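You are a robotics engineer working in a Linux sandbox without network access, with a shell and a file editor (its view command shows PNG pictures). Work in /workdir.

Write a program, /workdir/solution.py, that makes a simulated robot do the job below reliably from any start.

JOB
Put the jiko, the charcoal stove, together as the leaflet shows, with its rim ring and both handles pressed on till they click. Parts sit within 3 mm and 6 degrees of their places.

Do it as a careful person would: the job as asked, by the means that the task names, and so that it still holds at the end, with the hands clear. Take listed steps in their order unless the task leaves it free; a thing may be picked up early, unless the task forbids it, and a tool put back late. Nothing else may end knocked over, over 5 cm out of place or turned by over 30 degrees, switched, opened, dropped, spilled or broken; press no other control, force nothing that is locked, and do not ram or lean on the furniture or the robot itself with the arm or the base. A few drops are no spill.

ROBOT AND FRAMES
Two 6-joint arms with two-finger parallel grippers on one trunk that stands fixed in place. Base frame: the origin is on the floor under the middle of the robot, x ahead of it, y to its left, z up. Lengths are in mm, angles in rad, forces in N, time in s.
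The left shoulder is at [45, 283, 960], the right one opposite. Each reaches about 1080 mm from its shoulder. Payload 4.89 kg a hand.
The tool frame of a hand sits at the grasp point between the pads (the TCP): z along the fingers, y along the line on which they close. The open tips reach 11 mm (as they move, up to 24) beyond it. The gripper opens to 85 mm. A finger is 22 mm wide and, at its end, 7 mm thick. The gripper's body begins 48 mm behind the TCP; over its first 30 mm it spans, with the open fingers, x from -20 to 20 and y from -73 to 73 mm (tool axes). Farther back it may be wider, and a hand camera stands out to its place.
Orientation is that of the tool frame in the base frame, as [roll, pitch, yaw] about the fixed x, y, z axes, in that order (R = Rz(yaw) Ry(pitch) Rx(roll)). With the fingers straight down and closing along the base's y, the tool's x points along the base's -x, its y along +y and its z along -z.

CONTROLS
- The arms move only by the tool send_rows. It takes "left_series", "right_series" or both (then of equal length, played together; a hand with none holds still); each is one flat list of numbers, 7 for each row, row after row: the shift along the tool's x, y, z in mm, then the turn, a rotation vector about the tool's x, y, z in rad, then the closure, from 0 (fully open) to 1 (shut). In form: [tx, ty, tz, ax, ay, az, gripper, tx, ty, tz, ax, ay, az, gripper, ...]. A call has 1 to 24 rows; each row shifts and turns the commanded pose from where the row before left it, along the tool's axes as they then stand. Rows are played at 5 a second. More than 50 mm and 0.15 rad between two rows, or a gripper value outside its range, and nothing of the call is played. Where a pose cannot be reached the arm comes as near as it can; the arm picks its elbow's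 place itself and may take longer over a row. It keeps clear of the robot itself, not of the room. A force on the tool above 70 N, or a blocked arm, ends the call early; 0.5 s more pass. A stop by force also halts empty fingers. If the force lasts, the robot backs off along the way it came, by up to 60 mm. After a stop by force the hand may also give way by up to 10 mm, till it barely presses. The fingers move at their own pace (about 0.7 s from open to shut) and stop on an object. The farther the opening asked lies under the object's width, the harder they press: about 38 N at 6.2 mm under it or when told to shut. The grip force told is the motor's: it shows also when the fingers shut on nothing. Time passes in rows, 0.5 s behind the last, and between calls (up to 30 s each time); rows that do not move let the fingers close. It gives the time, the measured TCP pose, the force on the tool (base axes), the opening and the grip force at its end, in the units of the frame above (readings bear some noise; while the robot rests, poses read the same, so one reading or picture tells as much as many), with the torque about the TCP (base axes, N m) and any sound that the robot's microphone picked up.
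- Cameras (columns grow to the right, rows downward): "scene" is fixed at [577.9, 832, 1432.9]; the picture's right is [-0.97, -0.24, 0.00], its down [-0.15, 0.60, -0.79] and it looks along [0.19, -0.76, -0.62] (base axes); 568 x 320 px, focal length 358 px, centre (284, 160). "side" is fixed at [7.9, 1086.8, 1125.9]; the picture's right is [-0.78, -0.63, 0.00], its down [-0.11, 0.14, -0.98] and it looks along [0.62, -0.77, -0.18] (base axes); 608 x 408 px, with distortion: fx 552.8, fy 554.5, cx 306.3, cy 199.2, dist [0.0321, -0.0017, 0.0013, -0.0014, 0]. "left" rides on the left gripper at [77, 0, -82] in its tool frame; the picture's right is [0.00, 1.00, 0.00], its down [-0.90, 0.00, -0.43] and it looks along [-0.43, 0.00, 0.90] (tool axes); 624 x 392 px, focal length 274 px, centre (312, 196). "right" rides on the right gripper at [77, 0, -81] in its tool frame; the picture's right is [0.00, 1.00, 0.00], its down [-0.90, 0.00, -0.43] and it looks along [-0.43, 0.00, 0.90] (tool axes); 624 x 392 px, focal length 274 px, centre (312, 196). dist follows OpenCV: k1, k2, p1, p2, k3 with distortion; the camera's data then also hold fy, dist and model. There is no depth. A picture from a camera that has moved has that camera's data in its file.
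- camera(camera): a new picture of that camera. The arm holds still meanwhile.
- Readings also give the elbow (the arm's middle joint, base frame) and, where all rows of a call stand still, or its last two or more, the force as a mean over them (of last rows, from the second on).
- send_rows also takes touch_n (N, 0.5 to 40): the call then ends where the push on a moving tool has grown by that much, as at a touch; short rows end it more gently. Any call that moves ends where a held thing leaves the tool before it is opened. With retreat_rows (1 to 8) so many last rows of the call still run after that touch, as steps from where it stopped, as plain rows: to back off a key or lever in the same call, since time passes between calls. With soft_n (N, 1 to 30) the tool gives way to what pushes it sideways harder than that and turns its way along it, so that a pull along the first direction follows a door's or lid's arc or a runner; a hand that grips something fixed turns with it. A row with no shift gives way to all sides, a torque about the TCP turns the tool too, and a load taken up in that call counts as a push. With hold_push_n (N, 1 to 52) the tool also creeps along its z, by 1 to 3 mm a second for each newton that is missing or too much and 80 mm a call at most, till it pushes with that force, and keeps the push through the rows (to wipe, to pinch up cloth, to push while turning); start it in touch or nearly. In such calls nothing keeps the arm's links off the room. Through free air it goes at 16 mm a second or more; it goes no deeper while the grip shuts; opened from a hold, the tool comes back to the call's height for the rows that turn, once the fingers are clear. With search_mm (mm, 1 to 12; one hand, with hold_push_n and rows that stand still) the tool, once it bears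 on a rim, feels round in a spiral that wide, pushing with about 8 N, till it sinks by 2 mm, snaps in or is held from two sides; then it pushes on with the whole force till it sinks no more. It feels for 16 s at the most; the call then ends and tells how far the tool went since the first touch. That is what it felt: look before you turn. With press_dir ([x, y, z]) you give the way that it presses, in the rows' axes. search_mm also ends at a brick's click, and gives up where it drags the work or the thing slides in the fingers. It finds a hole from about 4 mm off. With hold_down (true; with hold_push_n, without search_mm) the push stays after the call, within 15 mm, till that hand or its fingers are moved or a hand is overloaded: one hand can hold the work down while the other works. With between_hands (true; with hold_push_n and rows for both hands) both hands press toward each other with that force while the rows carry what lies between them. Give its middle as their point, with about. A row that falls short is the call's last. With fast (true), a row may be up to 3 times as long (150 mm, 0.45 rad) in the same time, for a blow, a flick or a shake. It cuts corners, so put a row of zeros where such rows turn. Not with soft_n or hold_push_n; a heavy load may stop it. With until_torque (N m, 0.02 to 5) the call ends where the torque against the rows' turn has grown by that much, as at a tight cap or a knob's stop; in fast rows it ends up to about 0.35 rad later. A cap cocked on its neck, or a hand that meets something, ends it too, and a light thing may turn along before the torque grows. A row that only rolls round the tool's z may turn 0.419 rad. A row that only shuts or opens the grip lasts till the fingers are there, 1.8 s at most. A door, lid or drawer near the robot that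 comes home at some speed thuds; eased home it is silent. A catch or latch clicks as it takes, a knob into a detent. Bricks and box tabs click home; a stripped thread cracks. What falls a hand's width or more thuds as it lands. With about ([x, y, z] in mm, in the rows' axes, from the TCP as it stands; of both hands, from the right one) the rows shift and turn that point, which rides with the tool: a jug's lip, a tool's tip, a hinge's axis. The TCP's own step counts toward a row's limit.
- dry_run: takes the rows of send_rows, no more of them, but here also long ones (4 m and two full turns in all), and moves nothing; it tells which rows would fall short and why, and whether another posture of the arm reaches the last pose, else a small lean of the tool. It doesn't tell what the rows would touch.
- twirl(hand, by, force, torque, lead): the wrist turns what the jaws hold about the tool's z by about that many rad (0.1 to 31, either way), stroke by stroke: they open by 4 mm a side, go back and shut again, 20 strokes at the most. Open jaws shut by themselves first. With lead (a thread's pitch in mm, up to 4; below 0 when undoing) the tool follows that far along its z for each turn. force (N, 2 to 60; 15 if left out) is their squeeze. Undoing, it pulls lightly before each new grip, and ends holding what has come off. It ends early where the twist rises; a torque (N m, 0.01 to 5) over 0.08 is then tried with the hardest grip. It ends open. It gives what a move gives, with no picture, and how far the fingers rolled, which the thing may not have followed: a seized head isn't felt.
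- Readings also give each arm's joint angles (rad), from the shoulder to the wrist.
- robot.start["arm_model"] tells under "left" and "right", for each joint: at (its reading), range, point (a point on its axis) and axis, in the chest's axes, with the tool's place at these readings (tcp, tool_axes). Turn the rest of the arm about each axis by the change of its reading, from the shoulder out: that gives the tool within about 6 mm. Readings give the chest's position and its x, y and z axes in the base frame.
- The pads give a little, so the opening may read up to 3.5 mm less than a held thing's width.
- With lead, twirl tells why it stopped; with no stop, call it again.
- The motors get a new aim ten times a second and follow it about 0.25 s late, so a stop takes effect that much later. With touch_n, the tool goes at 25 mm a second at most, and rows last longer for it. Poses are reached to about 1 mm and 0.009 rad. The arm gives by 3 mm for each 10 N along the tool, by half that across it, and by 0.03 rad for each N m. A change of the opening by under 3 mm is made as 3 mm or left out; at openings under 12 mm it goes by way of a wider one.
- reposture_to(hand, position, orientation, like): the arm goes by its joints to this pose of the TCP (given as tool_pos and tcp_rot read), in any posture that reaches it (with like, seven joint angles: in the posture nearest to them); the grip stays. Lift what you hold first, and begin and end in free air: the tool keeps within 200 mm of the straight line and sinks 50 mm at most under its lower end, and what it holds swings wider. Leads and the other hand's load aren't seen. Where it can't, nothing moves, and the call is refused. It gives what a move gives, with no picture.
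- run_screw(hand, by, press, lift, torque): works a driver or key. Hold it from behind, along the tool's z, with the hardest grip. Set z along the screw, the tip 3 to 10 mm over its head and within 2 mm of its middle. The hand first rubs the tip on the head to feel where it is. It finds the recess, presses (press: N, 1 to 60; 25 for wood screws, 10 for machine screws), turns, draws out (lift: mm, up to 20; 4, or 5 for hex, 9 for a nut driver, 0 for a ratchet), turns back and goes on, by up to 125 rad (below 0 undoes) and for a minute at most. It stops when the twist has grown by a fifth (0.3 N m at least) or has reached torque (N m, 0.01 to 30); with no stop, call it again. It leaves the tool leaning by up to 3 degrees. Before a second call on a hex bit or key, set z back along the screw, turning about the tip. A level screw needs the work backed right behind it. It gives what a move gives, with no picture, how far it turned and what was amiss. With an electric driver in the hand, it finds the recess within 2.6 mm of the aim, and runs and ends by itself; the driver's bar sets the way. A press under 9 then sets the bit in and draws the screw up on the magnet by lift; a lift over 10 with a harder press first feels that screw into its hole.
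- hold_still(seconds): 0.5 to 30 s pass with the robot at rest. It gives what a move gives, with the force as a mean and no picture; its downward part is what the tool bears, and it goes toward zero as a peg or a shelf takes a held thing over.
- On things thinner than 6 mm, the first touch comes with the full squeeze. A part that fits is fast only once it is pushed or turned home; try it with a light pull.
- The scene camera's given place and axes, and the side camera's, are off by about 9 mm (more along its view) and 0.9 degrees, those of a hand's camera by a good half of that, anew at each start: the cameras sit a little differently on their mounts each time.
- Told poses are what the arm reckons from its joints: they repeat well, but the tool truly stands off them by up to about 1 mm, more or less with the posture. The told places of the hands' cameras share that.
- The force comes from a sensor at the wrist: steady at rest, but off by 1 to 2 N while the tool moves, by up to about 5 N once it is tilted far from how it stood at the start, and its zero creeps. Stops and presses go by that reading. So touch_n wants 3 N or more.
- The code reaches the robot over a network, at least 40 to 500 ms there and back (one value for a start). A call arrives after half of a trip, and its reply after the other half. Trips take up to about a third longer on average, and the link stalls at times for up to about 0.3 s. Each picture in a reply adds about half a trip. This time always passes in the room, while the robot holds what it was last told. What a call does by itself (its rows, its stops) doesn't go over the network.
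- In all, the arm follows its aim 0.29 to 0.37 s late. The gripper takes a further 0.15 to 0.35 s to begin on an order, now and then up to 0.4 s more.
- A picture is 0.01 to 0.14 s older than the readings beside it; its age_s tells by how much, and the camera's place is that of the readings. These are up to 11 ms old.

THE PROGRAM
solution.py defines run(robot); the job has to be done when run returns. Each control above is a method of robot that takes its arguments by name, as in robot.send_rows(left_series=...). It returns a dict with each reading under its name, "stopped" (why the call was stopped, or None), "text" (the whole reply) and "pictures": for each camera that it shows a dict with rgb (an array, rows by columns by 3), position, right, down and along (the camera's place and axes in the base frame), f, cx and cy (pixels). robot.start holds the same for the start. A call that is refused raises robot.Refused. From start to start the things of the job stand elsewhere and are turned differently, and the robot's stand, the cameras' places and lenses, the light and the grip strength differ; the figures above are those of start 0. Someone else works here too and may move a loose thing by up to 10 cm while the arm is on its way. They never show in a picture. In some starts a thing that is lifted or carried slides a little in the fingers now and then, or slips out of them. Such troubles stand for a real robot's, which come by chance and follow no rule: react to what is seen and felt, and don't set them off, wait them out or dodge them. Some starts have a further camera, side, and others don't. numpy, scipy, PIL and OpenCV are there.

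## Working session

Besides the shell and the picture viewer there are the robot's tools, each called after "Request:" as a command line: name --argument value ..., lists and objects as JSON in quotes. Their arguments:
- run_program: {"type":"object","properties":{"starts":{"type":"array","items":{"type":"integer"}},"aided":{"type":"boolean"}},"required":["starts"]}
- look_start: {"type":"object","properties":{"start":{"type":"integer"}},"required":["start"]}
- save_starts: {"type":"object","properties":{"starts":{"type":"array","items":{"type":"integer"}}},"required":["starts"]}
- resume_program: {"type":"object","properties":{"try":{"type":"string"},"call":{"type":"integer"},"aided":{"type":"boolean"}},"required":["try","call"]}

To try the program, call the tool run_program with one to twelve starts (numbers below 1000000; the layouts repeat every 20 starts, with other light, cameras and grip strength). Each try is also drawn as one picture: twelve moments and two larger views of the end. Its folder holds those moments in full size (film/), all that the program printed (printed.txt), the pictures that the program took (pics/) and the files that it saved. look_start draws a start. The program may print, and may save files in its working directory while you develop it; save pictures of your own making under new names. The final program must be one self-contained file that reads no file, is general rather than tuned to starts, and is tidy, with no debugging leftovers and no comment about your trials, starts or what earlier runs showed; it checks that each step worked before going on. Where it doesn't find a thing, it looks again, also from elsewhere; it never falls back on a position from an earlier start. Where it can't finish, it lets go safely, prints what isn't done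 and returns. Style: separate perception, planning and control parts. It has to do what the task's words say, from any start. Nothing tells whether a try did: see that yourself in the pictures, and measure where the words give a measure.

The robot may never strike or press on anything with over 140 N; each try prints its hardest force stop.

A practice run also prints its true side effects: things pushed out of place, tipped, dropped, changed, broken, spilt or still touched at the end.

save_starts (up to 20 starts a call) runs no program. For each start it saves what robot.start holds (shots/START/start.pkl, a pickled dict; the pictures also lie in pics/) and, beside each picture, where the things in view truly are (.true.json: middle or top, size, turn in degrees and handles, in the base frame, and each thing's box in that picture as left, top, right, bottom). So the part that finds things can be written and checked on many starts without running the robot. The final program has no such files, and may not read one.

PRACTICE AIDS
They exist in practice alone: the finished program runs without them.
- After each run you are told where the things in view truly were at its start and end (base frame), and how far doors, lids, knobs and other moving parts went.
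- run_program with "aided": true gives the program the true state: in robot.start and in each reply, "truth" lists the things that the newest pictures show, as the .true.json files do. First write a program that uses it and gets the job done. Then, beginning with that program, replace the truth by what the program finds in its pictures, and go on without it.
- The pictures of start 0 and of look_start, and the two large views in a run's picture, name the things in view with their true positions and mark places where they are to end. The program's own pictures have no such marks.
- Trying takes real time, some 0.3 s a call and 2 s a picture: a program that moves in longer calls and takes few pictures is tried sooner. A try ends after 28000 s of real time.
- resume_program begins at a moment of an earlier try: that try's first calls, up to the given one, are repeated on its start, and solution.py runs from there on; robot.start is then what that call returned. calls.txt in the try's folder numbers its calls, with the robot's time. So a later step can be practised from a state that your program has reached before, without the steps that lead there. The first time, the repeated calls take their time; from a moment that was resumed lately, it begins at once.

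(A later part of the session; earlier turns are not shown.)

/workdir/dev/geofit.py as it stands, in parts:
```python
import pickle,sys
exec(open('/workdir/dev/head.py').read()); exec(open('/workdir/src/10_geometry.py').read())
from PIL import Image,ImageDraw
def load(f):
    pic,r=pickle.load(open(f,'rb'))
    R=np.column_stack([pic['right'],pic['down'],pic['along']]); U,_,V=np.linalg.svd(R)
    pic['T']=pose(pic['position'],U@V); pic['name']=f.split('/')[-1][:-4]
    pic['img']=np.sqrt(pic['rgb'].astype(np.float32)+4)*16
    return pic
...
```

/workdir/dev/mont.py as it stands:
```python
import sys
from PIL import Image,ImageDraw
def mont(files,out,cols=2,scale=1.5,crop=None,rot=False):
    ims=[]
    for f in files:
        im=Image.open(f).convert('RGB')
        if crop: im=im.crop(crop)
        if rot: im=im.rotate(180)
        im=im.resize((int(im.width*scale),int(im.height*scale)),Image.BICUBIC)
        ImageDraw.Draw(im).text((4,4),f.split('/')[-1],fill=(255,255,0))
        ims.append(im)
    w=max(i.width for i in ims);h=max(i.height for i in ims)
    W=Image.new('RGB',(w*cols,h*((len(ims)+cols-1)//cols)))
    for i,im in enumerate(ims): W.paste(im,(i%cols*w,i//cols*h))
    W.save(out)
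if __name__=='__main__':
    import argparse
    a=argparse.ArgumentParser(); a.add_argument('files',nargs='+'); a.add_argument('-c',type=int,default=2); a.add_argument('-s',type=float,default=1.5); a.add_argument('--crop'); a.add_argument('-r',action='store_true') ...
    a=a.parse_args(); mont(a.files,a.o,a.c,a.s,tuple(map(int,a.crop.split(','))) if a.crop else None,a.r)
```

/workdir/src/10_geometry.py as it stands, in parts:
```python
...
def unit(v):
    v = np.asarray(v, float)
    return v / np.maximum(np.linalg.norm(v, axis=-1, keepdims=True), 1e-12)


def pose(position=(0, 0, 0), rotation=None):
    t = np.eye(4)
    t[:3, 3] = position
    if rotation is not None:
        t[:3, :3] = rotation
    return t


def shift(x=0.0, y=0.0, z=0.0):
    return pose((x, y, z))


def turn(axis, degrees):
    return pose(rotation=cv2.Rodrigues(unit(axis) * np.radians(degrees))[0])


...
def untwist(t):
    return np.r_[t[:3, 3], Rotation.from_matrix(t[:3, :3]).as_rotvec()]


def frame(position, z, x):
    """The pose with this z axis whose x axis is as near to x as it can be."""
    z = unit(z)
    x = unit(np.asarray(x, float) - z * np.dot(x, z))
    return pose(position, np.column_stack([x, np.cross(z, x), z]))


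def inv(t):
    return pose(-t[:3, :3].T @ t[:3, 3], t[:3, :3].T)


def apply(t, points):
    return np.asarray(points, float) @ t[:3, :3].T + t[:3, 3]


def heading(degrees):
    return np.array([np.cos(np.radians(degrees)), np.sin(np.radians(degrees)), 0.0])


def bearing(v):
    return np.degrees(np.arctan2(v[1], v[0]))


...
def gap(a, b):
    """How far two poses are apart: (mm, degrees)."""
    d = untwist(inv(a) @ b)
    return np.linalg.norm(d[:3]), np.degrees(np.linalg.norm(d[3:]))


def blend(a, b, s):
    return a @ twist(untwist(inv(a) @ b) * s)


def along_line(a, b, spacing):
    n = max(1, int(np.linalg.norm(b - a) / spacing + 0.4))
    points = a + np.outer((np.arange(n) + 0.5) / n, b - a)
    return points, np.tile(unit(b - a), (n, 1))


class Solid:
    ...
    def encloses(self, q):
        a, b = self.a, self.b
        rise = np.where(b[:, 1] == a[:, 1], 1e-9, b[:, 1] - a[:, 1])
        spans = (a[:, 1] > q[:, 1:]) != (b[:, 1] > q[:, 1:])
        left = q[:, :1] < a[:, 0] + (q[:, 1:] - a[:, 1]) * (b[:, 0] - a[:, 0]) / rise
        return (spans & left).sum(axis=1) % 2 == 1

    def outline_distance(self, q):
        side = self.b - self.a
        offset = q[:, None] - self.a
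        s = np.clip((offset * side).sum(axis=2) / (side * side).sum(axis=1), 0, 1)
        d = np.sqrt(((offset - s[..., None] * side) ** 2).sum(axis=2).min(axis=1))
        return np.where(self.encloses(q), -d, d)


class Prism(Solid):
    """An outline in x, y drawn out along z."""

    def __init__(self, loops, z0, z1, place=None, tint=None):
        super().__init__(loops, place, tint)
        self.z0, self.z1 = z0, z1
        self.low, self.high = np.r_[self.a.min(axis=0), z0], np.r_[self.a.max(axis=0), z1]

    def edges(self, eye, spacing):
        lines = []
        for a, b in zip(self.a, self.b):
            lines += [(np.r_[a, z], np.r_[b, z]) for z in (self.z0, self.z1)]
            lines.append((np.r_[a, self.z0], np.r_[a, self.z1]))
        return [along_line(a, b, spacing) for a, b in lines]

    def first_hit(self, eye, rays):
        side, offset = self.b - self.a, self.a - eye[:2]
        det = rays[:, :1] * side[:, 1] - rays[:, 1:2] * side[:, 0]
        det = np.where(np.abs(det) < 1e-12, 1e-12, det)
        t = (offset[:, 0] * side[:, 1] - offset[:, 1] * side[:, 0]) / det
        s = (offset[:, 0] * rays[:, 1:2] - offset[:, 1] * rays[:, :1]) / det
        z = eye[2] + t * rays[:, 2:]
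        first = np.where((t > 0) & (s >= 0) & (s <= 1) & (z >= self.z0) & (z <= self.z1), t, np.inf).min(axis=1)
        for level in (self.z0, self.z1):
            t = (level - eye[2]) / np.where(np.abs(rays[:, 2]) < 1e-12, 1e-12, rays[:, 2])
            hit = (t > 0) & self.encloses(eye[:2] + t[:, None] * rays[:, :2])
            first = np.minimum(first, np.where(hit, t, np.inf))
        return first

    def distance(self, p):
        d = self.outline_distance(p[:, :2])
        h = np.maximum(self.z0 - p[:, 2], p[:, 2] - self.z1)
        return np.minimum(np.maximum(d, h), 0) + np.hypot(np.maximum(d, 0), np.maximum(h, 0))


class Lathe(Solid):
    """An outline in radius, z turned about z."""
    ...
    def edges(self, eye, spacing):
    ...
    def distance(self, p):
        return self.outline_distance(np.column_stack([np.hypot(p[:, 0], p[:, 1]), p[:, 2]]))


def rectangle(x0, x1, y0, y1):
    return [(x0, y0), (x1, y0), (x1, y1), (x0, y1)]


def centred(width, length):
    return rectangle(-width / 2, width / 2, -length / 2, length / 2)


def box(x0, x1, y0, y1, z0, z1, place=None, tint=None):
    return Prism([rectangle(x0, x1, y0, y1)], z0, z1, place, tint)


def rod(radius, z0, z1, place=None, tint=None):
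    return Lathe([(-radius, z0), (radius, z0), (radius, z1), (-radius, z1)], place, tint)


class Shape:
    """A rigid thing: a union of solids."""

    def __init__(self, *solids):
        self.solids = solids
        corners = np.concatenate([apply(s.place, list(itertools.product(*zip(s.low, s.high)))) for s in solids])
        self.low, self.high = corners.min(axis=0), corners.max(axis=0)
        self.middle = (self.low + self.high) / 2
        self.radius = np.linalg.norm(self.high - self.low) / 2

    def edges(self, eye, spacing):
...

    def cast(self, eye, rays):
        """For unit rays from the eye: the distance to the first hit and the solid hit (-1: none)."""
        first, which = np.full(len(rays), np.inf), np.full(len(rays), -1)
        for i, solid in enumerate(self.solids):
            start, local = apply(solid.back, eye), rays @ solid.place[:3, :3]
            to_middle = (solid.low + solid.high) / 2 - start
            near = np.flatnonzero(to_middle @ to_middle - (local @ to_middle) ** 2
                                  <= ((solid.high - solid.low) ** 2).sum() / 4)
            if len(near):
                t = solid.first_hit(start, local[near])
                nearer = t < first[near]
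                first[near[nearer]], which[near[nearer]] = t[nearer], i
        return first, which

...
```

```bash
cd /workdir && cat > src/00_header.py <<'E'
"""Puts the jiko together: ash pan, clay liner, grate, rim ring, three pot rests, two handles.

The parts are found and measured with the two hand cameras by fitting their shapes to the
pictures. Each part is gripped, measured again in the hand together with the stove's body,
eased into its place by touch and then checked by eye.

Sections: geometry, the parts, the robot, perception, planning, control, the job.
Lengths are in mm, forces in N; angles are in degrees unless they are joint angles.
"""
import functools
import itertools

import cv2
import numpy as np
from scipy import ndimage
from scipy.spatial.transform import Rotation


class Setback(Exception):
    """An attempt did not work out; the step may be tried again."""


E
python3 - <<'E'
s=open('src/10_geometry.py').read()
s=s.replace('''        return np.where(self.encloses(q), -d, d)


class Prism''','''        return np.where(self.encloses(q), -d, d)

    def outline_points(self, spacing):
        """Points along the outline and its outward normals there."""
        points, tangents = map(np.concatenate, zip(*(along_line(a, b, spacing) for a, b in zip(self.a, self.b))))
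        normals = tangents[:, ::-1] * [1, -1]
        normals[self.encloses(points + 0.02 * normals)] *= -1
        return points, normals


class Prism''')
s=s.replace('''    def first_hit(self, eye, rays):
        side, offset''','''    def skin(self, spacing):
        rim, normals = self.outline_points(spacing)
        xs, ys, zs = (along_line(self.low, self.high, spacing * np.linalg.norm(self.high - self.low) / size)[0][:, i]
                      for i, size in enumerate(self.high - self.low))
        cap = np.array(list(itertools.product(xs, ys)))
        cap = cap[self.encloses(cap)]
        sides = [(np.insert(rim, 2, z, axis=1), np.insert(normals, 2, 0, axis=1)) for z in zs]
        return sides + [(np.insert(cap, 2, z, axis=1), np.tile(n, (len(cap), 1))) for z, n in ((self.z0, -Z), (self.z1, Z))]

    def first_hit(self, eye, rays):
        side, offset''')
s=s.replace('''    def first_hit(self, eye, rays):
        first = np.full(len(rays), np.inf)
        flat''','''    def skin(self, spacing):
        found = []
        for (r, z), (outward, upward) in zip(*self.outline_points(spacing)):
            if r >= 0:
                phi = np.linspace(0, 2 * np.pi, max(1, round(2 * np.pi * r / spacing)), endpoint=False)
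                out = np.column_stack([np.cos(phi), np.sin(phi), 0 * phi])
                found.append((r * out + z * Z, outward * out + upward * Z))
        return found

    def first_hit(self, eye, rays):
        first = np.full(len(rays), np.inf)
        flat''')
s=s.replace('''def rod(radius, z0, z1, place=None, tint=None):
    return Lathe([(-radius, z0), (radius, z0), (radius, z1), (-radius, z1)], place, tint)
''','''def rod(radius, z0, z1, place=None, tint=None):
    return Lathe([(-radius, z0), (radius, z0), (radius, z1), (-radius, z1)], place, tint)


def sleeve(outer, inner, z0, z1, place=None, tint=None):
    return Prism([centred(*outer), centred(*inner)], z0, z1, place, tint)


def strip(a, b, thickness):
    """The outline of a bar from one plane point to another."""
    along = unit(np.subtract(b, a)) * thickness / 2
    across = along[::-1] * [1, -1]
    return [a - along + across, b + along + across, b + along - across, a - along - across]
''')
s=s.replace('''    def cast(self, eye, rays):''','''    @functools.lru_cache(maxsize=200)
    def skin(self, spacing):
        """Points all over the surface, the normals there and the solids that they lie on."""
        points, normals, which = [], [], []
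        for i, solid in enumerate(self.solids):
            for p, n in solid.skin(spacing):
                points.append(apply(solid.place, p))
                normals.append(n @ solid.place[:3, :3].T)
                which.append(np.full(len(p), i))
        points, normals, which = map(np.concatenate, (points, normals, which))
        outside = self.distance(points + 0.3 * normals) > 0
        return points[outside], normals[outside], which[outside]

    def cast(self, eye, rays):''')
s=s.replace('''def apply(t, points):
    return np.asarray(points, float) @ t[:3, :3].T + t[:3, 3]
''','''def apply(t, points):
    return np.asarray(points, float) @ t[:3, :3].T + t[:3, 3]


def apply_each(poses, points):
    """The points as each of several poses puts them: an array poses by points by 3."""
    return points @ poses[:, :3, :3].transpose(0, 2, 1) + poses[:, None, :3, 3]
''')
open('src/10_geometry.py','w').write(s+'\n\n')
E
cat > src/30_robot_model.py <<'E'
# =====================================================================================
# The robot: shape of a hand, kinematics of an arm
# =====================================================================================

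DOWN = np.diag([-1.0, 1.0, -1.0])  # the tool's axes with the fingers straight down
FULL_OPENING = 85.3
ACROSS_HAND = pose(rotation=np.column_stack([Y, Z, X]))


def finger_joint(width):
    """Where a finger is hinged to its link, as (y, z) of the tool."""
    out = 37.0 - (FULL_OPENING - width) / 2
    return np.array([13.2 + out, np.sqrt(57.5 ** 2 - out ** 2) - 77.5])


def finger_reach(width):
    """How far the finger tips reach beyond the TCP."""
    return finger_joint(width)[1] + 44.5


@functools.lru_cache(maxsize=100)
def hand_shape(width):
    """The gripper, at an opening in whole mm, with its camera."""
    root, joint = np.array([13.2, -77.5]), finger_joint(width)
    swing = turn(Z, bearing(joint - root) - bearing((37.0, 44.0)))[:2, :2]
    crank = np.array([30.6, -83.5])
    elbow = crank + swing @ [31.5, -3.8]
    pieces = [(joint + rectangle(-7.4, -0.4, 7, 44.5), 11),
              (joint + [(-5, 7), (-0.4, 34), (3, 28), (7, 9), (22, -1), (22, -11), (-5, -5)], 11),
              (strip(root, joint, 12), 19.5),
              (strip(joint + [18, -6.5], elbow, 11), 9),
              (strip(crank, elbow, 13), 11)]
    fingers = [Prism([np.array(outline) * [side, 1]], -half, half, ACROSS_HAND)
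               for outline, half in pieces for side in (1, -1)]
    return Shape(*fingers, box(-30, 30, -43, 43, -110, -65), rod(39, -190, -105),
                 box(-14, 14, -24, 24, -30, -3, shift(77, 0, -81.6) @ turn(Y, -25.5)), box(35, 85, -14, 14, -145, -105))


@functools.lru_cache(maxsize=100)
def hand_points(width):
    """Points on the hand's surface, densest at the finger tips."""
    solids = hand_shape(width).solids
    return np.concatenate([Shape(*solids[:2]).edges(Z, 5)[0], Shape(*solids[:4]).skin(7)[0],
                           Shape(*solids[4:10]).skin(11)[0], Shape(*solids[10:]).skin(17)[0]])


class Arm:
    """An arm's kinematics and its latest readings. The left arm is the right one mirrored."""

    SHOULDER = np.array([60.0, -420.0, 960.0])
    UPPER, FORE, ASIDE, WRIST, HAND = 425.0, 392.0, 134.0, 100.0, 242.0
    # Comfortable ranges of: trunk joint, shoulder, elbow, and the tool's pitch, sway and spin.
    LOWEST = np.array([-1.2, -1.0, 0.3, -1.6, -1.15, -2.95])
    HIGHEST = np.array([1.2, 1.8, 2.5, 1.0, 1.15, 2.95])

    def __init__(self, side):
        self.side = side
        self.outward = 1.0 if side == "left" else -1.0
        self.mirror = np.diag([1.0, -self.outward, 1.0, 1.0])
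        self.pose = np.eye(4)
        self.width = FULL_OPENING
        self.force = np.zeros(3)
        self.closure = 0.0
        self.mount = np.eye(4)  # the camera in the tool's frame
        self.load = None  # the thing in the hand
        self.hold = None  # its pose in the tool's frame

    def angles(self, poses):
        """The six angles named above for each tool pose; out of reach, the elbow's is below zero."""
        t = self.mirror @ np.reshape(poses, (-1, 4, 4)) @ self.mirror
        wrist = t[:, :3, 3] - self.HAND * t[:, :3, 2] - self.SHOULDER
        ahead = np.sqrt(np.maximum(wrist[:, 0] ** 2 + wrist[:, 1] ** 2 - self.ASIDE ** 2, 1))
        trunk = np.arctan2(wrist[:, 1], wrist[:, 0]) - np.arctan2(self.ASIDE, ahead)
        local = Rotation.from_rotvec(np.outer(-trunk, Z)).as_matrix() @ t[:, :3, :3] @ DOWN
        pitch = np.arctan2(local[:, 0, 2], local[:, 2, 2])
        sway = -np.arcsin(np.clip(local[:, 1, 2], -1, 1))
        spin = np.arctan2(local[:, 1, 0], local[:, 1, 1])
        u, v = ahead - self.WRIST * np.cos(pitch), wrist[:, 2] + self.WRIST * np.sin(pitch)
        c = (u * u + v * v - self.UPPER ** 2 - self.FORE ** 2) / (2 * self.UPPER * self.FORE)
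        elbow = np.where(c < 1, np.arccos(np.clip(c, -1, 1)), 1 - c)
        shoulder = np.arctan2(u, v) - np.arctan2(self.FORE * np.sin(elbow), self.UPPER + self.FORE * np.cos(elbow))
        return np.column_stack([trunk, shoulder, elbow, pitch, sway, spin])

    def slack(self, poses):
        """How far (rad) each pose stays inside the comfortable ranges; below zero if outside."""
        q = self.angles(poses)
        return np.minimum(q - self.LOWEST, self.HIGHEST - q).min(axis=1)

    def coordinates(self, poses):
        """Position, pitch, sway and spin: a straight line in these never winds up the wrist."""
        return np.column_stack([np.reshape(poses, (-1, 4, 4))[:, :3, 3], self.angles(poses)[:, 3:]])

    def tool_poses(self, coordinates):
        local = Rotation.from_euler("YXZ", coordinates[:, 3:]).as_matrix()
        position = coordinates[:, :3] * self.mirror.diagonal()[:3]
        x, y, _ = (position - self.SHOULDER).T
        trunk = np.arctan2(y, x) - np.arcsin(np.clip((self.ASIDE - self.HAND * local[:, 1, 2]) / np.hypot(x, y), -1, 1))
        t = np.tile(np.eye(4), (len(local), 1, 1))
        t[:, :3, :3] = Rotation.from_rotvec(np.outer(trunk, Z)).as_matrix() @ local @ DOWN
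        t[:, :3, 3] = position
        return self.mirror @ t @ self.mirror

    def links(self, poses):
        """The links behind the hand as (one end, other end, radius), for each tool pose."""
        t = self.mirror @ np.reshape(poses, (-1, 4, 4)) @ self.mirror
        trunk, shoulder, _, pitch = self.angles(poses)[:, :4, None].transpose(1, 0, 2)
        ahead, aside = np.cos(trunk) * X + np.sin(trunk) * Y, np.cos(trunk) * Y - np.sin(trunk) * X
        fingers, forward = t[:, :3, 2], np.cos(pitch) * ahead - np.sin(pitch) * Z
        elbow = self.SHOULDER + self.UPPER * (np.sin(shoulder) * ahead + np.cos(shoulder) * Z)
        third = t[:, :3, 3] - self.HAND * fingers
        second = third - self.WRIST * forward
        first = second - 127 * aside
        links = [(self.SHOULDER + 138 * aside, elbow + 138 * aside, 58), (elbow + 200 * aside, elbow - 50 * aside, 62),
                 (elbow + 7 * aside, first, 45), (first - 55 * aside, second, 43),
                 (second - 55 * forward, third, 43), (third - 55 * fingers, third + 55 * fingers, 42)]
        flip = self.mirror.diagonal()[:3]
        return [(a * flip, b * flip, radius) for a, b, radius in links]

    def shapes(self, tool=None, width=None):
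        """Hand and links as (shape, pose), where they are or as they would be."""
        tool = self.pose if tool is None else tool
        rods = [rod(radius, 0, np.linalg.norm(b[0] - a[0]), frame(a[0], b[0] - a[0], [0.3, 0.5, 0.8]))
                for a, b, radius in self.links(tool)]
        return [(hand_shape(round(self.width if width is None else width)), tool), (Shape(*rods), np.eye(4))]


E
cat > src/60_control.py <<'E'
# =====================================================================================
# Control: the only part that talks to the robot
# =====================================================================================

class Driver:
    """Plays tool paths, works the grippers and keeps the arms' readings up to date."""

    def __init__(self, robot):
        self.robot = robot
        self.arms = [Arm("left"), Arm("right")]
        self.clicks = 0
        self.read(robot.start)
        for arm in self.arms:
            arm.closure = float(np.clip(1 - arm.width / FULL_OPENING, 0, 1))
            arm.mount = inv(arm.pose) @ self.camera_pose(robot.camera(camera=arm.side)["pictures"][arm.side])

    def other(self, arm):
        return self.arms[arm is self.arms[0]]

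    def read(self, reply):
        for arm in self.arms:
            arm.pose = pose(reply[f"{arm.side}_tool_pos"],
                            Rotation.from_euler("xyz", reply[f"{arm.side}_tcp_rot"]).as_matrix())
            arm.width = float(np.clip(reply[f"{arm.side}_width"], 0, FULL_OPENING))
            arm.force = np.array(reply[f"{arm.side}_force"], float)
        self.clicks += any(word in str(reply.get("heard", "")) for word in ("snap", "click"))

    @staticmethod
    def camera_pose(picture):
        return frame(picture["position"], picture["along"], picture["right"])

    def photo(self, arm):
        return self.robot.camera(camera=arm.side)["pictures"][arm.side]

    def play(self, paths, **options):
        """Runs each arm through its tool poses, one a row. Returns why it stopped early, or None."""
        rows = {}
        for arm, poses in paths.items():
            rows[arm] = [[*untwist(inv(a) @ b), arm.closure] for a, b in zip([arm.pose, *poses], poses)]
        count = max(map(len, rows.values()))
        for arm in rows:
            rows[arm] += [[0] * 6 + [arm.closure]] * (count - len(rows[arm]))
        for first in range(0, count, 24):
            series = {f"{arm.side}_series": [float(v) for row in rows[arm][first:first + 24] for v in row]
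                      for arm in rows}
            reply = self.robot.send_rows(**series, **options)
            self.read(reply)
            if reply["stopped"]:
                return reply["stopped"]
        return None

    def rest(self, *arms, rows=2):
        """Holds still, which also gives a steady reading of the force."""
        self.play({arm: [arm.pose] * rows for arm in arms})

    def set_opening(self, width, *arms):
        for arm in arms:
            arm.closure = float(np.clip(1 - width / FULL_OPENING, 0, 1))
        self.rest(*arms, rows=4)

    def slide(self, goals, step=10.0, touch=None):
        """Moves straight to the goals, at most `step` mm a row. With `touch` (N) it stops at a touch."""
        gaps = np.array([gap(arm.pose, goal) for arm, goal in goals.items()])
        count = int(max(gaps[:, 0].max() / step, gaps[:, 1].max() / min(step / 2, 6))) + 1
        paths = {arm: [blend(arm.pose, goal, (i + 1) / count) for i in range(count)] for arm, goal in goals.items()}
        return self.play(paths, **({"touch_n": touch} if touch else {}))

    def follow(self, arm, path):
        """Runs through a path in free air and comes to rest at its end."""
        stopped = self.play({arm: [*path, path[-1]]})
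        if not stopped and gap(arm.pose, path[-1]) > (2.5, 0):
            stopped = self.slide({arm: path[-1]})
        if stopped:
            raise Setback(f"the {arm.side} arm was stopped on its way: {stopped}")


E
cat > src/20_parts.py <<'E'
# =====================================================================================
# The parts: their shapes, their places on the stove and the ways to grip them
# =====================================================================================

# The body's frame: on its axis at table level, the mouth toward -y, the handles along x.
REST_SOCKETS = [turn(Z, azimuth) @ shift(111.0) for azimuth in (90, 210, 330)]
HANDLE_SOCKETS = [turn(Z, azimuth) @ shift(128.2) for azimuth in (0, 180)]
STANDING = turn(X, 90)  # stands an outline in x, y up into x, z
BOARD_THICKNESS = 9.0

BODY_SHAPE = Shape(
    Lathe([(0, 0), (95, 0), (70, 59.5), (93, 118), (90, 118), (67, 59.5), (0, 59.5)], tint="green"),
    Prism([rectangle(-30, 30, 0, 40), rectangle(-27.1, 27.1, 4.6, 37.5)], 70, 105, STANDING, "green"),
    box(-26.6, 26.6, -33.7, 33.7, 59.4, 59.6),
    *[sleeve((14.6, 14.6), (10.4, 10.4), 84.8, 107.7, place, "black") for place in REST_SOCKETS],
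    *[box(-29, -7.3, -3.9, 3.9, 88, 99, place, "black") for place in REST_SOCKETS],
    *[sleeve((10.8, 26.6), (6.4, 23), 71.8, 94.7, place, "black") for place in HANDLE_SOCKETS],
    *[box(-51, -5.4, -3.9, 3.9, 76.3, 87.4, place, "black") for place in HANDLE_SOCKETS])
PAN_SHAPE = Shape(
    Prism([rectangle(-25.8, 25.8, 0, 136), rectangle(-23.6, 23.6, 0.01, 134)], 1, 27, tint="steel"),
    box(-23.6, 23.6, 0, 134, 1, 3, tint="steel"),
    box(-33, 33, -3, 0, 0, 38),
    box(-6.3, 6.3, -30, -3, 7.5, 29, tint="wood"))
LINER_SHAPE = Shape(Lathe([(75.3, 75), (87.5, 75), (64, 0), (40, 0), (40, 11.6), (55.7, 11.6)], tint="clay"))
GRATE_SHAPE = Shape(Lathe([(0, 0), (53, 0), (53, 5.7), (7, 5.7), (7, 30), (0, 30)], tint="black"))
RING_SHAPE = Shape(Lathe([(73.5, 28), (97.5, 28), (97.5, 0), (94.5, 0), (94.5, 25), (73.5, 25)], tint="steel"))
REST_SHAPE = Shape(Prism([[(-4, 0), (4, 0), (4, 65), (-56, 65), (-56, 50.6), (-4, 50.6)]], -4, 4, STANDING, "black"))
HANDLE_SHAPE = Shape(
    rod(10, -39.5, 39.5, STANDING, "wood"),
    box(-3.9, 3.9, -13.1, 13.1, -30, -9, tint="steel"),
    box(-1.7, 1.7, -10.3, 10.3, -52, -30, tint="steel"))
LINER_BOARD_SHAPE = Shape(
    box(-140, 140, -160, 160, 0, BOARD_THICKNESS, tint="board"),
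    *[sleeve((13, 30), (6.4, 23), BOARD_THICKNESS, 33, shift(x, -105), "board") for x in (30, 95)])
RIM_BOARD_SHAPE = Shape(
    box(-135, 135, -160, 160, 0, BOARD_THICKNESS, tint="board"),
    *[sleeve((17, 17), (10.4, 10.4), BOARD_THICKNESS, 33, shift(x, -120), "board") for x in (-57, 30, 117)])


E
python3 - <<'E'
import numpy as np
# stands on rim board in start 1
c=np.array([780,362]); a=np.radians(-83); R=np.array([[np.cos(a),-np.sin(a)],[np.sin(a),np.cos(a)]])
for p in((651,431),(661,344),(671,258)): print(R.T@(np.array(p)-c)+[26,0])
E
```

```text
[ -58.20682976 -119.62946887]
[  29.36337886 -120.30664023]
[ 115.94104134 -120.86194224]
```

```bash
cd /workdir && df -h . | tail -1 && cat > src/50_planning.py <<'E'
# =====================================================================================
# Planning: free paths, viewpoints, grips and hand-overs
# =====================================================================================

class Obstacles:
    """What one arm has to keep clear of: the table, the far side of the work area and shapes."""

    def __init__(self, world, arm, without=(), partner=True):
        self.arm, self.table, self.far = arm, world.table, world.far
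        self.placed = [(thing.kind.shape, thing.pose, 0.0) for thing in world.things
                       if thing not in without and thing is not arm.load]
        if partner:
            self.placed += [(shape, place, 6.0) for other in world.arms if other is not arm
                            for shape, place in other.shapes()]

    def distance(self, points, far=30.0):
        flat = points.reshape(-1, 3)
        height = flat[:, 2] - self.table
        d = np.minimum(np.minimum(height, np.maximum(self.far - flat[:, 0], height - 300)), far)
        for shape, place, extra in self.placed:
            near = np.flatnonzero(((flat - apply(place, shape.middle)) ** 2).sum(axis=1) < (shape.radius + far) ** 2)
            if len(near):
                d[near] = np.minimum(d[near], shape.distance(apply(inv(place), flat[near]), far + extra) - extra)
        return d.reshape(points.shape[:-1])

    def clearance(self, poses, width=None, carried=None):
        """For each tool pose, the smallest gap left by the hand, the carried points and the links."""
        poses = np.reshape(poses, (-1, 4, 4))
        points = hand_points(round(self.arm.width if width is None else width))
        if carried is not None:
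            points = np.concatenate([points, carried])
        least = self.distance(apply_each(poses, points)).min(axis=1)
        for (a, b, radius), count in zip(self.arm.links(poses), (8, 5, 12, 6, 5, 4)):
            centres = a[:, None] + (b - a)[:, None] * np.linspace(0, 1, count)[:, None]
            least = np.minimum(least, self.distance(centres, radius + 40.0).min(axis=1) - radius - 10)
        return least


def carried_points(arm):
    return None if arm.load is None else apply(arm.hold, arm.load.kind.shape.skin(8)[0])


def leg_length(a, b):
    """A length (mm) for a move between two sets of arm coordinates; a radian counts as 250 mm."""
    return np.hypot(np.linalg.norm(b[..., :3] - a[..., :3], axis=-1), 250 * np.linalg.norm(b[..., 3:] - a[..., 3:], axis=-1))


def leg_rows(arm, a, b, step):
    """The tool poses, one a row, of a leg that starts and ends gently."""
    for count in itertools.count(max(1, int(leg_length(a, b) / step))):
        pace = np.minimum(np.minimum(np.arange(count), np.arange(count)[::-1]) * 0.35 + 0.3, 1)
        poses = arm.tool_poses(a + np.outer(np.r_[0, np.cumsum(pace)] / pace.sum(), b - a))
        if (np.array([gap(p, q) for p, q in zip(poses, poses[1:])]) <= (step, step / 6)).all():
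            return list(poses[1:])


def plan_route(obstacles, goal, margin=14.0):
    """A free path of the arm from where it is to the goal, as tool poses, or None."""
    arm = obstacles.arm
    carried = carried_points(arm)
    start, end = arm.coordinates([arm.pose, goal])
    room = obstacles.clearance([arm.pose, goal], carried=carried) - 1.5
    least_slack = min(arm.slack([arm.pose, goal]).min(), 0) - 0.04

    def free(a, b):
        line = np.linspace(a, b, int(leg_length(a, b) / 16) + 2)
        poses = arm.tool_poses(line)
        if arm.slack(poses).min() < least_slack:
            return False
        needed = np.minimum(np.minimum(room[0] + 0.1 * leg_length(line, start), room[1] + 0.1 * leg_length(line, end)), margin)
        return all((obstacles.clearance(poses[i::4], carried=carried) >= needed[i::4]).all() for i in range(min(4, len(line))))

    def lifted(point, height, back):
        inward = unit((arm.SHOULDER * arm.mirror.diagonal()[:3] - point[:3]) * [1, 1, 0])
        return np.r_[point[:3] + back * inward + max(0.0, height - point[2]) * Z, point[3:]]

    def detours():
        yield []
        for height, back in itertools.product(obstacles.table + np.array([130, 190, 250, 310, 380]), (0, 70)):
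            a, b = lifted(start, height, back), lifted(end, height, back)
            yield from ([a], [b], [a, b])
        dice = np.random.default_rng(0)
        for _ in range(120):
            height = obstacles.table + dice.uniform(200, 420)
            a, b = lifted(start, height, dice.uniform(0, 120)), lifted(end, height, dice.uniform(0, 120))
            middle = a + dice.uniform(0, 1, 6) * (b - a) + np.r_[dice.normal(0, (70, 110, 30)), dice.normal(0, 0.2, 3)]
            yield [a, middle, b][dice.integers(2):2 + dice.integers(2)]

    for vias in detours():
        legs = [(a, b) for a, b in zip([start, *vias], [*vias, end]) if leg_length(a, b) > 0.01]
        if all(free(a, b) for a, b in legs):
            return [p for a, b in legs for p in leg_rows(arm, a, b, 46 if arm.load is None else 32)] or [goal]
    return None


def plan_view(world, arm, targets, distance, earlier=(), elevations=(80, 60, 42), side=None):
    """A path to a pose from which the hand's camera sees the target points.

    The view differs from the `earlier` directions of view; `side`, if given, is the level
    direction along which, either way, it should look if it can. Returns None if there is none.
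    """
    obstacles = Obstacles(world, arm)
    centre = targets.mean(axis=0)
    aim = turn(X, -9) @ inv(arm.mount)  # puts the target above the fingers in the picture
    choices = list(itertools.product((1.0, 1.3), elevations, range(0, 360, 20), range(0, 360, 45)))
    directions = np.array([-heading(azimuth) * np.cos(np.radians(up)) - Z * np.sin(np.radians(up))
                           for _, up, azimuth, _ in choices])
    poses = np.array([frame(centre - along * distance * scale, along, heading(azimuth + 90)) @ turn(Z, roll) @ aim
                      for (scale, _, azimuth, roll), along in zip(choices, directions)])
    cost = leg_length(arm.coordinates(poses), arm.coordinates(arm.pose)) + 800 * np.array([c[0] for c in choices])
    for along in earlier:
        cost += 25 * np.maximum(0, 55 - np.degrees(np.arccos(np.clip(directions @ along, -1, 1))))
    if side is not None:
        cost -= 900 * np.abs(directions @ side)
    blockers = [(shape, place) for shape, place, _ in obstacles.placed]
    found = []
    for i in (i for i in np.argsort(cost) if arm.slack(poses[i])[0] > 0.03):
        if len(found) >= 12 and (cost[i] > min(found)[0] or len(found) >= 150):
            break
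        if obstacles.clearance(poses[i])[0] > 18:
            eye = (poses[i] @ arm.mount)[:3, 3]
            seen = unblocked(blockers, eye, targets, 12.0).mean()
            found.append((cost[i] + 2500 * (1 - seen), i))
    for _, i in sorted(found)[:4]:
        path = plan_route(obstacles, poses[i])
        if path:
            return path
    return None


E
cat > dev/collect.py <<'E'
def unblocked(blockers, eye, points, slack=0.6):
    reach = np.linalg.norm(points - eye, axis=1)
    rays = (points - eye) / reach[:, None]
    free = np.ones(len(points), bool)
    for shape, place in blockers:
        free &= shape.cast(apply(inv(place), eye), rays @ place[:3, :3])[0] > reach - slack
    return free
import pickle,time
from types import SimpleNamespace as NS
def run(robot):
    d=Driver(robot); L,R=d.arms
    world=NS(arms=d.arms,table=740.,far=1060.,things=[])
    out=[]; truth={}
    def snap(arm,name):
        r=robot.camera(camera=arm.side)
        for t in r['truth']: truth[(t['name'],tuple(t['centre']))]=t
        pic=dict(r['pictures'][arm.side]); pic['png']=cv2.imencode('.png',pic.pop('rgb'))[1]
        out.append(dict(name=name,side=arm.side,pic=pic,truth=r['truth'],arms=[(a.pose,a.width,a.mount) for a in d.arms]))
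    def go(arm,T):
        t=time.process_time(); p=plan_route(Obstacles(world,arm),T); print('route',len(p),round(time.process_time()-t,2)); d.follow(arm,p)
    def look(arm,name,pts,dist,earlier,**k):
        t=time.process_time(); p=plan_view(world,arm,pts,dist,earlier,**k); print(name,p and len(p),round(time.process_time()-t,2))
        if p: d.follow(arm,p); snap(arm,name); earlier.append(unit(pts.mean(0)-(arm.pose@arm.mount)[:3,3]))
    park=lambda a:pose((600,a.outward*520,1090),DOWN)
    go(R,pose((690,-520,1090),DOWN)); snap(R,'survey')
    for p in((690,420),(800,250),(760,40)): go(L,pose((*p,1090),DOWN)); snap(L,'survey')
    go(L,park(L))
    for p in((800,-390),(690,-250),(780,-60)): go(R,pose((*p,1090),DOWN)); snap(R,'survey')
    T=lambda n:[t for k,t in truth.items() if k[0]==n]
    def add(shape,P): world.things.append(NS(kind=NS(shape=shape),pose=P))
    for t in truth.values():
        if t['name'] not in('leaflet','jiko body') and 'shirt' not in t['name']:
            s=np.array(t['size'])/2; 
            if t['tilt']>10: s[:]=s.max()
            add(Shape(box(-s[0],s[0],-s[1],s[1],-s[2],s[2])),shift(*t['centre'])@turn(Z,t['yaw']))
    t=T('jiko body')[0]; B=shift(*t['centre'])@turn(Z,t['yaw'])@shift(0,-6.9,-59); add(BODY_SHAPE,B)
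    tops=np.array([apply(B@s,(0,0,108)) for s in REST_SOCKETS]+[apply(B@s,(0,0,95)) for s in HANDLE_SOCKETS])
    for arm,names in((R,('wooden handle','ash pan','iron grate','clay liner')),(L,('rim ring','pot rest'))):
        e=[]
        for i in range(3): look(arm,'body',tops,270,e)
        for n in names:
            for t in T(n)[:2]:
                e=[]
                for i in range(2 if n in('wooden handle','ash pan') else 1): look(arm,n,np.array([t['centre'][:2]+[t['foot_top_z'][1]]]),240 if n in('clay liner','rim ring','ash pan') else 190,e)
        go(arm,park(arm))
    pickle.dump(out,open('data.pkl','wb'))
    print([t for t in truth.values() if t['name']=='leaflet'])
E
cat src/00_header.py src/10_geometry.py src/20_parts.py src/30_robot_model.py src/50_planning.py src/60_control.py dev/collect.py > solution.py
cat > dev/fake0.py <<'E'
import pickle,json,glob,sys,numpy as np
from scipy.spatial.transform import Rotation as Rot
class Fake:
    def __init__(s,n):
        s.start=pickle.load(open(f'/workdir/shots/{n}/start.pkl','rb')); s.st=dict(s.start); s.t=0; s.calls=0
        s.truth=list({(t['name'],tuple(t['centre'])):t for f in glob.glob(f'/workdir/shots/{n}/pics/*.true.json') for t in json.load(open(f))['things']}.values())
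    def camera(s,camera): return dict(pictures=s.start['pictures'],truth=s.truth)
    def send_rows(s,**k):
        s.calls+=1
        for h in('left','right'):
            if h+'_series' in k:
                p=np.array(s.st[h+'_tool_pos']); R=Rot.from_euler('xyz',s.st[h+'_tcp_rot']); rows=np.reshape(k[h+'_series'],(-1,7)); assert len(rows)<=24
                for r in rows:
                    assert np.linalg.norm(r[:3])<=50 and np.linalg.norm(r[3:6])<=.15,r
                    p=p+R.apply(r[:3]); R=R*Rot.from_rotvec(r[3:6])
                s.st[h+'_tool_pos']=p; s.st[h+'_tcp_rot']=R.as_euler('xyz')
        s.t+=len(rows)*.2+.8
        return s.st
import runpy,os; os.chdir('/tmp')
f=Fake(int(sys.argv[1])); runpy.run_path('/workdir/solution.py')['run'](f); print(f.t,f.calls)
E
time python3 dev/fake0.py 1
```

```text
/dev/vda        252G  1.6G   80G   2% /
route 10 0.01
route 7 0.01
route 7 0.01
route 7 0.01
route 14 0.01
route 6 0.01
route 6 0.0
route 7 0.01
body 4 0.11
body 10 0.13
body 21 0.13
wooden handle 10 0.46
wooden handle 10 0.43
wooden handle 5 0.43
wooden handle 10 0.43
ash pan 7 0.09
ash pan 12 0.1
iron grate 10 0.1
clay liner 7 0.09
route 27 0.03
body 12 0.11
body 11 0.12
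body 24 0.14
rim ring 9 0.09
pot rest 6 0.09
pot rest 2 0.09
route 22 0.03
[]
85.2 29
real	0m4.254s
user	0m4.020s
sys	0m0.187s
```

Request:
run_program --starts '[2,10,13,14]' --aided true

```text
start 2: the program ran to its end; ended at 84 s after 54 calls; force stops 0; side effects: none; picture: runs/010_start2/film.png
truly, at the start (base frame, mm): jiko body middle [910.0, -50.0, 799.0], turned -87.0 degrees; ash pan middle [878.0, -478.0, 768.0], turned -91.0 degrees; clay liner middle [880.0, -335.0, 786.0], turned -90.0 degrees; iron grate middle [686.0, -274.0, 764.0], turned 169.0 degrees; pot rest middle [719.0, 344.0, 781.0], turned -93.0 degrees; pot rest middle [714.0, 257.0, 781.0], turned -93.0 degrees; pot rest middle [709.0, 171.0, 781.0], turned -93.0 degrees; rim ring middle [875.0, 325.0, 763.0], turned 24.0 degrees; wooden handle middle [744.0, -529.0, 754.0], turned 131.0 degrees; wooden handle middle [826.0, -542.0, 752.0], turned 92.0 degrees; liner board middle [830.0, -380.0, 756.0], turned -90.0 degrees
truly, at the end (base frame, mm): jiko body middle [910.0, -50.0, 799.0], turned -87.0 degrees; ash pan middle [878.0, -478.0, 768.0], turned -91.0 degrees; clay liner middle [880.0, -335.0, 786.0], turned -90.0 degrees; iron grate middle [686.0, -274.0, 764.0], turned 169.0 degrees; pot rest middle [719.0, 344.0, 781.0], turned -93.0 degrees; pot rest middle [714.0, 257.0, 781.0], turned -93.0 degrees; pot rest middle [709.0, 171.0, 781.0], turned -93.0 degrees; rim ring middle [875.0, 325.0, 763.0], turned 24.0 degrees; wooden handle middle [744.0, -529.0, 754.0], turned 131.0 degrees; wooden handle middle [826.0, -542.0, 752.0], turned 92.0 degrees; liner board middle [830.0, -380.0, 756.0], turned -90.0 degrees
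route 6 0.01
route 9 0.01
route 7 0.01
route 7 0.01
route 14 0.01
route 6 0.01
route 6 0.0
route 7 0.01
body 4 0.1
body 12 0.11
body 13 0.13
wooden handle 14 0.43
wooden handle 11 0.41
wooden handle 4 0.44
wooden handle 10 0.49
ash pan 4 0.09
ash pan 11 0.1
iron grate 8 0.1
clay liner 7 0.1
route 21 0.03
body 15 0.12
body 20 0.15
body 12 0.14
rim ring 9 0.1
pot rest 6 0.09
pot rest 2 0.09
route 21 0.02
[{'name': 'leaflet', 'centre': [1157.0, -54.0, 873.0], 'size': [420.0, 193.0, 265.0], 'yaw': -91.0, 'tilt': 0, 'foot_top_z': [740.0, 1005.0]}]

start 10: the program ran to its end; ended at 96 s after 53 calls; force stops 0; side effects: none; picture: runs/010_start10/film.png
truly, at the start (base frame, mm): jiko body middle [865.0, 28.0, 799.0], turned -86.0 degrees; ash pan middle [805.0, -474.0, 764.0], turned -16.0 degrees; clay liner middle [858.0, -242.0, 786.0], turned -7.0 degrees; iron grate middle [646.0, -177.0, 764.0], turned 7.0 degrees; pot rest middle [647.0, 436.0, 781.0], turned -87.0 degrees; pot rest middle [652.0, 349.0, 781.0], turned -87.0 degrees; pot rest middle [657.0, 262.0, 781.0], turned -87.0 degrees; rim ring middle [837.0, 396.0, 763.0], turned -14.0 degrees; wooden handle middle [671.0, -356.0, 770.0], turned -90.0 degrees; wooden handle middle [628.0, -444.0, 751.0], turned 103.0 degrees; rim board middle [772.0, 359.0, 756.0], turned -87.0 degrees; liner board middle [780.0, -280.0, 756.0], turned -90.0 degrees
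truly, at the end (base frame, mm): jiko body middle [865.0, 28.0, 799.0], turned -86.0 degrees; ash pan middle [805.0, -474.0, 764.0], turned -16.0 degrees; clay liner middle [858.0, -242.0, 786.0], turned -7.0 degrees; iron grate middle [646.0, -177.0, 764.0], turned 7.0 degrees; pot rest middle [647.0, 436.0, 781.0], turned -87.0 degrees; pot rest middle [652.0, 349.0, 781.0], turned -87.0 degrees; pot rest middle [657.0, 262.0, 781.0], turned -87.0 degrees; rim ring middle [837.0, 396.0, 763.0], turned -14.0 degrees; wooden handle middle [671.0, -356.0, 770.0], turned -90.0 degrees; wooden handle middle [628.0, -444.0, 751.0], turned 103.0 degrees; rim board middle [772.0, 359.0, 756.0], turned -87.0 degrees
route 11 0.01
route 7 0.01
route 7 0.01
route 7 0.01
route 14 0.01
route 6 0.01
route 6 0.0
route 7 0.01
body 4 0.1
body 19 0.12
body 10 0.11
wooden handle 10 0.45
wooden handle 11 0.48
wooden handle 4 0.43
wooden handle 10 0.46
ash pan 6 0.09
ash pan 10 0.1
iron grate 10 0.11
clay liner 7 0.1
route 16 0.02
body 13 0.12
body 15 0.14
body 15 0.14
rim ring 9 0.1
pot rest 7 0.1
pot rest 2 0.09
route 21 0.03
[{'name': 'leaflet', 'centre': [1153.0, 25.0, 873.0], 'size': [420.0, 193.0, 265.0], 'yaw': -82.0, 'tilt': 0, 'foot_top_z': [740.0, 1005.0]}]

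start 13: the program ran to its end; ended at 117 s after 55 calls; force stops 0; side effects: none; picture: runs/010_start13/film.png
truly, at the start (base frame, mm): jiko body middle [863.0, -25.0, 799.0], turned -99.0 degrees; ash pan middle [719.0, -530.0, 759.0], turned 93.0 degrees; clay liner middle [830.0, -285.0, 786.0], turned -90.0 degrees; iron grate middle [638.0, -144.0, 760.0], turned -125.0 degrees; pot rest middle [658.0, 378.0, 781.0], turned -90.0 degrees; pot rest middle [658.0, 291.0, 781.0], turned -90.0 degrees; pot rest middle [659.0, 204.0, 781.0], turned -90.0 degrees; rim ring middle [829.0, 375.0, 763.0], turned -59.0 degrees; wooden handle middle [675.0, -360.0, 782.0], turned -90.0 degrees; wooden handle middle [728.0, -425.0, 774.0], turned 84.0 degrees; rim board middle [778.0, 295.0, 756.0], turned -90.0 degrees; liner board middle [780.0, -330.0, 756.0], turned -90.0 degrees
truly, at the end (base frame, mm): jiko body middle [863.0, -25.0, 799.0], turned -99.0 degrees; ash pan middle [719.0, -530.0, 759.0], turned 93.0 degrees; clay liner middle [830.0, -285.0, 786.0], turned -90.0 degrees; iron grate middle [638.0, -144.0, 760.0], turned -125.0 degrees; pot rest middle [658.0, 378.0, 781.0], turned -90.0 degrees; pot rest middle [658.0, 291.0, 781.0], turned -90.0 degrees; pot rest middle [659.0, 204.0, 781.0], turned -90.0 degrees; rim ring middle [829.0, 375.0, 763.0], turned -59.0 degrees; wooden handle middle [675.0, -360.0, 782.0], turned -90.0 degrees; wooden handle middle [728.0, -425.0, 774.0], turned 84.0 degrees; liner board middle [780.0, -330.0, 756.0], turned -90.0 degrees; rim board middle [778.0, 295.0, 756.0], turned -90.0 degrees
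route 10 0.01
route 6 0.0
route 7 0.01
route 7 0.01
route 14 0.01
route 6 0.01
route 6 0.0
route 7 0.01
body 2 0.1
body 19 0.12
body 14 0.13
wooden handle 11 0.1
wooden handle 11 0.1
wooden handle 2 0.09
wooden handle 11 0.1
ash pan 2 0.09
ash pan 11 0.1
iron grate 10 0.1
clay liner 7 0.1
route 26 0.04
body 14 0.12
body 11 0.12
body 24 0.14
rim ring 10 0.09
pot rest 7 0.09
pot rest 4 0.08
route 22 0.02
[{'name': 'leaflet', 'centre': [1153.0, -17.0, 873.0], 'size': [420.0, 193.0, 265.0], 'yaw': -89.0, 'tilt': 0, 'foot_top_z': [740.0, 1005.0]}]

start 14: the program ran to its end; ended at 92 s after 54 calls; force stops 0; side effects: none; picture: runs/010_start14/film.png
truly, at the start (base frame, mm): jiko body middle [827.0, 30.0, 799.0], turned 98.0 degrees; ash pan middle [853.0, -461.0, 765.0], turned -179.0 degrees; clay liner middle [880.0, -235.0, 786.0], turned -90.0 degrees; iron grate middle [730.0, -205.0, 764.0], turned -90.0 degrees; pot rest middle [724.0, 444.0, 781.0], turned -93.0 degrees; pot rest middle [719.0, 357.0, 781.0], turned -93.0 degrees; pot rest middle [714.0, 270.0, 781.0], turned -93.0 degrees; rim ring middle [866.0, 403.0, 763.0], turned 0.0 degrees; wooden handle middle [744.0, -475.0, 747.0], turned 56.0 degrees; wooden handle middle [706.0, -300.0, 780.0], turned 90.0 degrees; rim board middle [839.0, 353.0, 756.0], turned -93.0 degrees; liner board middle [830.0, -280.0, 756.0], turned -90.0 degrees
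truly, at the end (base frame, mm): jiko body middle [827.0, 30.0, 799.0], turned 98.0 degrees; ash pan middle [853.0, -461.0, 765.0], turned -179.0 degrees; clay liner middle [880.0, -235.0, 786.0], turned -90.0 degrees; iron grate middle [730.0, -205.0, 764.0], turned -90.0 degrees; pot rest middle [724.0, 444.0, 781.0], turned -93.0 degrees; pot rest middle [719.0, 357.0, 781.0], turned -93.0 degrees; pot rest middle [714.0, 270.0, 781.0], turned -93.0 degrees; rim ring middle [866.0, 403.0, 763.0], turned 0.0 degrees; wooden handle middle [744.0, -475.0, 747.0], turned 56.0 degrees; wooden handle middle [706.0, -300.0, 780.0], turned 90.0 degrees; rim board middle [839.0, 353.0, 756.0], turned -93.0 degrees
route 9 0.01
route 7 0.01
route 7 0.01
route 7 0.01
route 14 0.01
route 6 0.0
route 6 0.01
route 7 0.01
body 4 0.1
body 10 0.12
body 14 0.12
wooden handle 13 0.41
wooden handle 12 0.44
wooden handle 7 0.09
wooden handle 10 0.09
ash pan 7 0.09
ash pan 11 0.1
iron grate 9 0.1
clay liner 6 0.09
route 25 0.03
body 13 0.11
body 15 0.13
body 13 0.12
rim ring 10 0.1
pot rest 4 0.09
pot rest 2 0.09
route 18 0.02
[{'name': 'leaflet', 'centre': [1154.0, 43.0, 873.0], 'size': [420.0, 193.0, 265.0], 'yaw': -82.0, 'tilt': 0, 'foot_top_z': [740.0, 1005.0]}]
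```

```bash
ls /workdir/runs
```

```text
002_start0
003_start1
004_start1
005_start1
006_start1
007_start1
008_start1
009_start1
010_start10
010_start13
010_start14
010_start2
```

```bash
cd /workdir && ls -la --time-style=full-iso runs/010_start*/data.pkl; ls runs/010_start10/pics | head -50; python3 dev/mont.py $(ls runs/010_start10/pics/*.png | grep -v 000_ | tail -24) -c 4 -s 0.75
```

```text
-rw-r--r-- 1 agent agent 8318277 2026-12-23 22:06:35.691836051 +0000 runs/010_start10/data.pkl
-rw-r--r-- 1 agent agent 7635093 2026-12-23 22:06:57.963836865 +0000 runs/010_start13/data.pkl
-rw-r--r-- 1 agent agent 8133599 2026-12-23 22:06:32.295835927 +0000 runs/010_start14/data.pkl
-rw-r--r-- 1 agent agent 8562825 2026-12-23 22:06:30.699835869 +0000 runs/010_start2/data.pkl
000_left.json
000_left.png
000_right.json
000_right.png
000_scene.json
000_scene.png
000_side.json
000_side.png
001_left.json
001_left.png
002_right.json
002_right.png
004_right.json
004_right.png
007_left.json
007_left.png
009_left.json
009_left.png
012_left.json
012_left.png
016_right.json
016_right.png
018_right.json
018_right.png
021_right.json
021_right.png
023_right.json
023_right.png
026_right.json
026_right.png
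028_right.json
028_right.png
031_right.json
031_right.png
033_right.json
033_right.png
036_right.json
036_right.png
038_right.json
038_right.png
041_right.json
041_right.png
043_right.json
043_right.png
046_right.json
046_right.png
048_right.json
048_right.png
052_left.json
052_left.png
```

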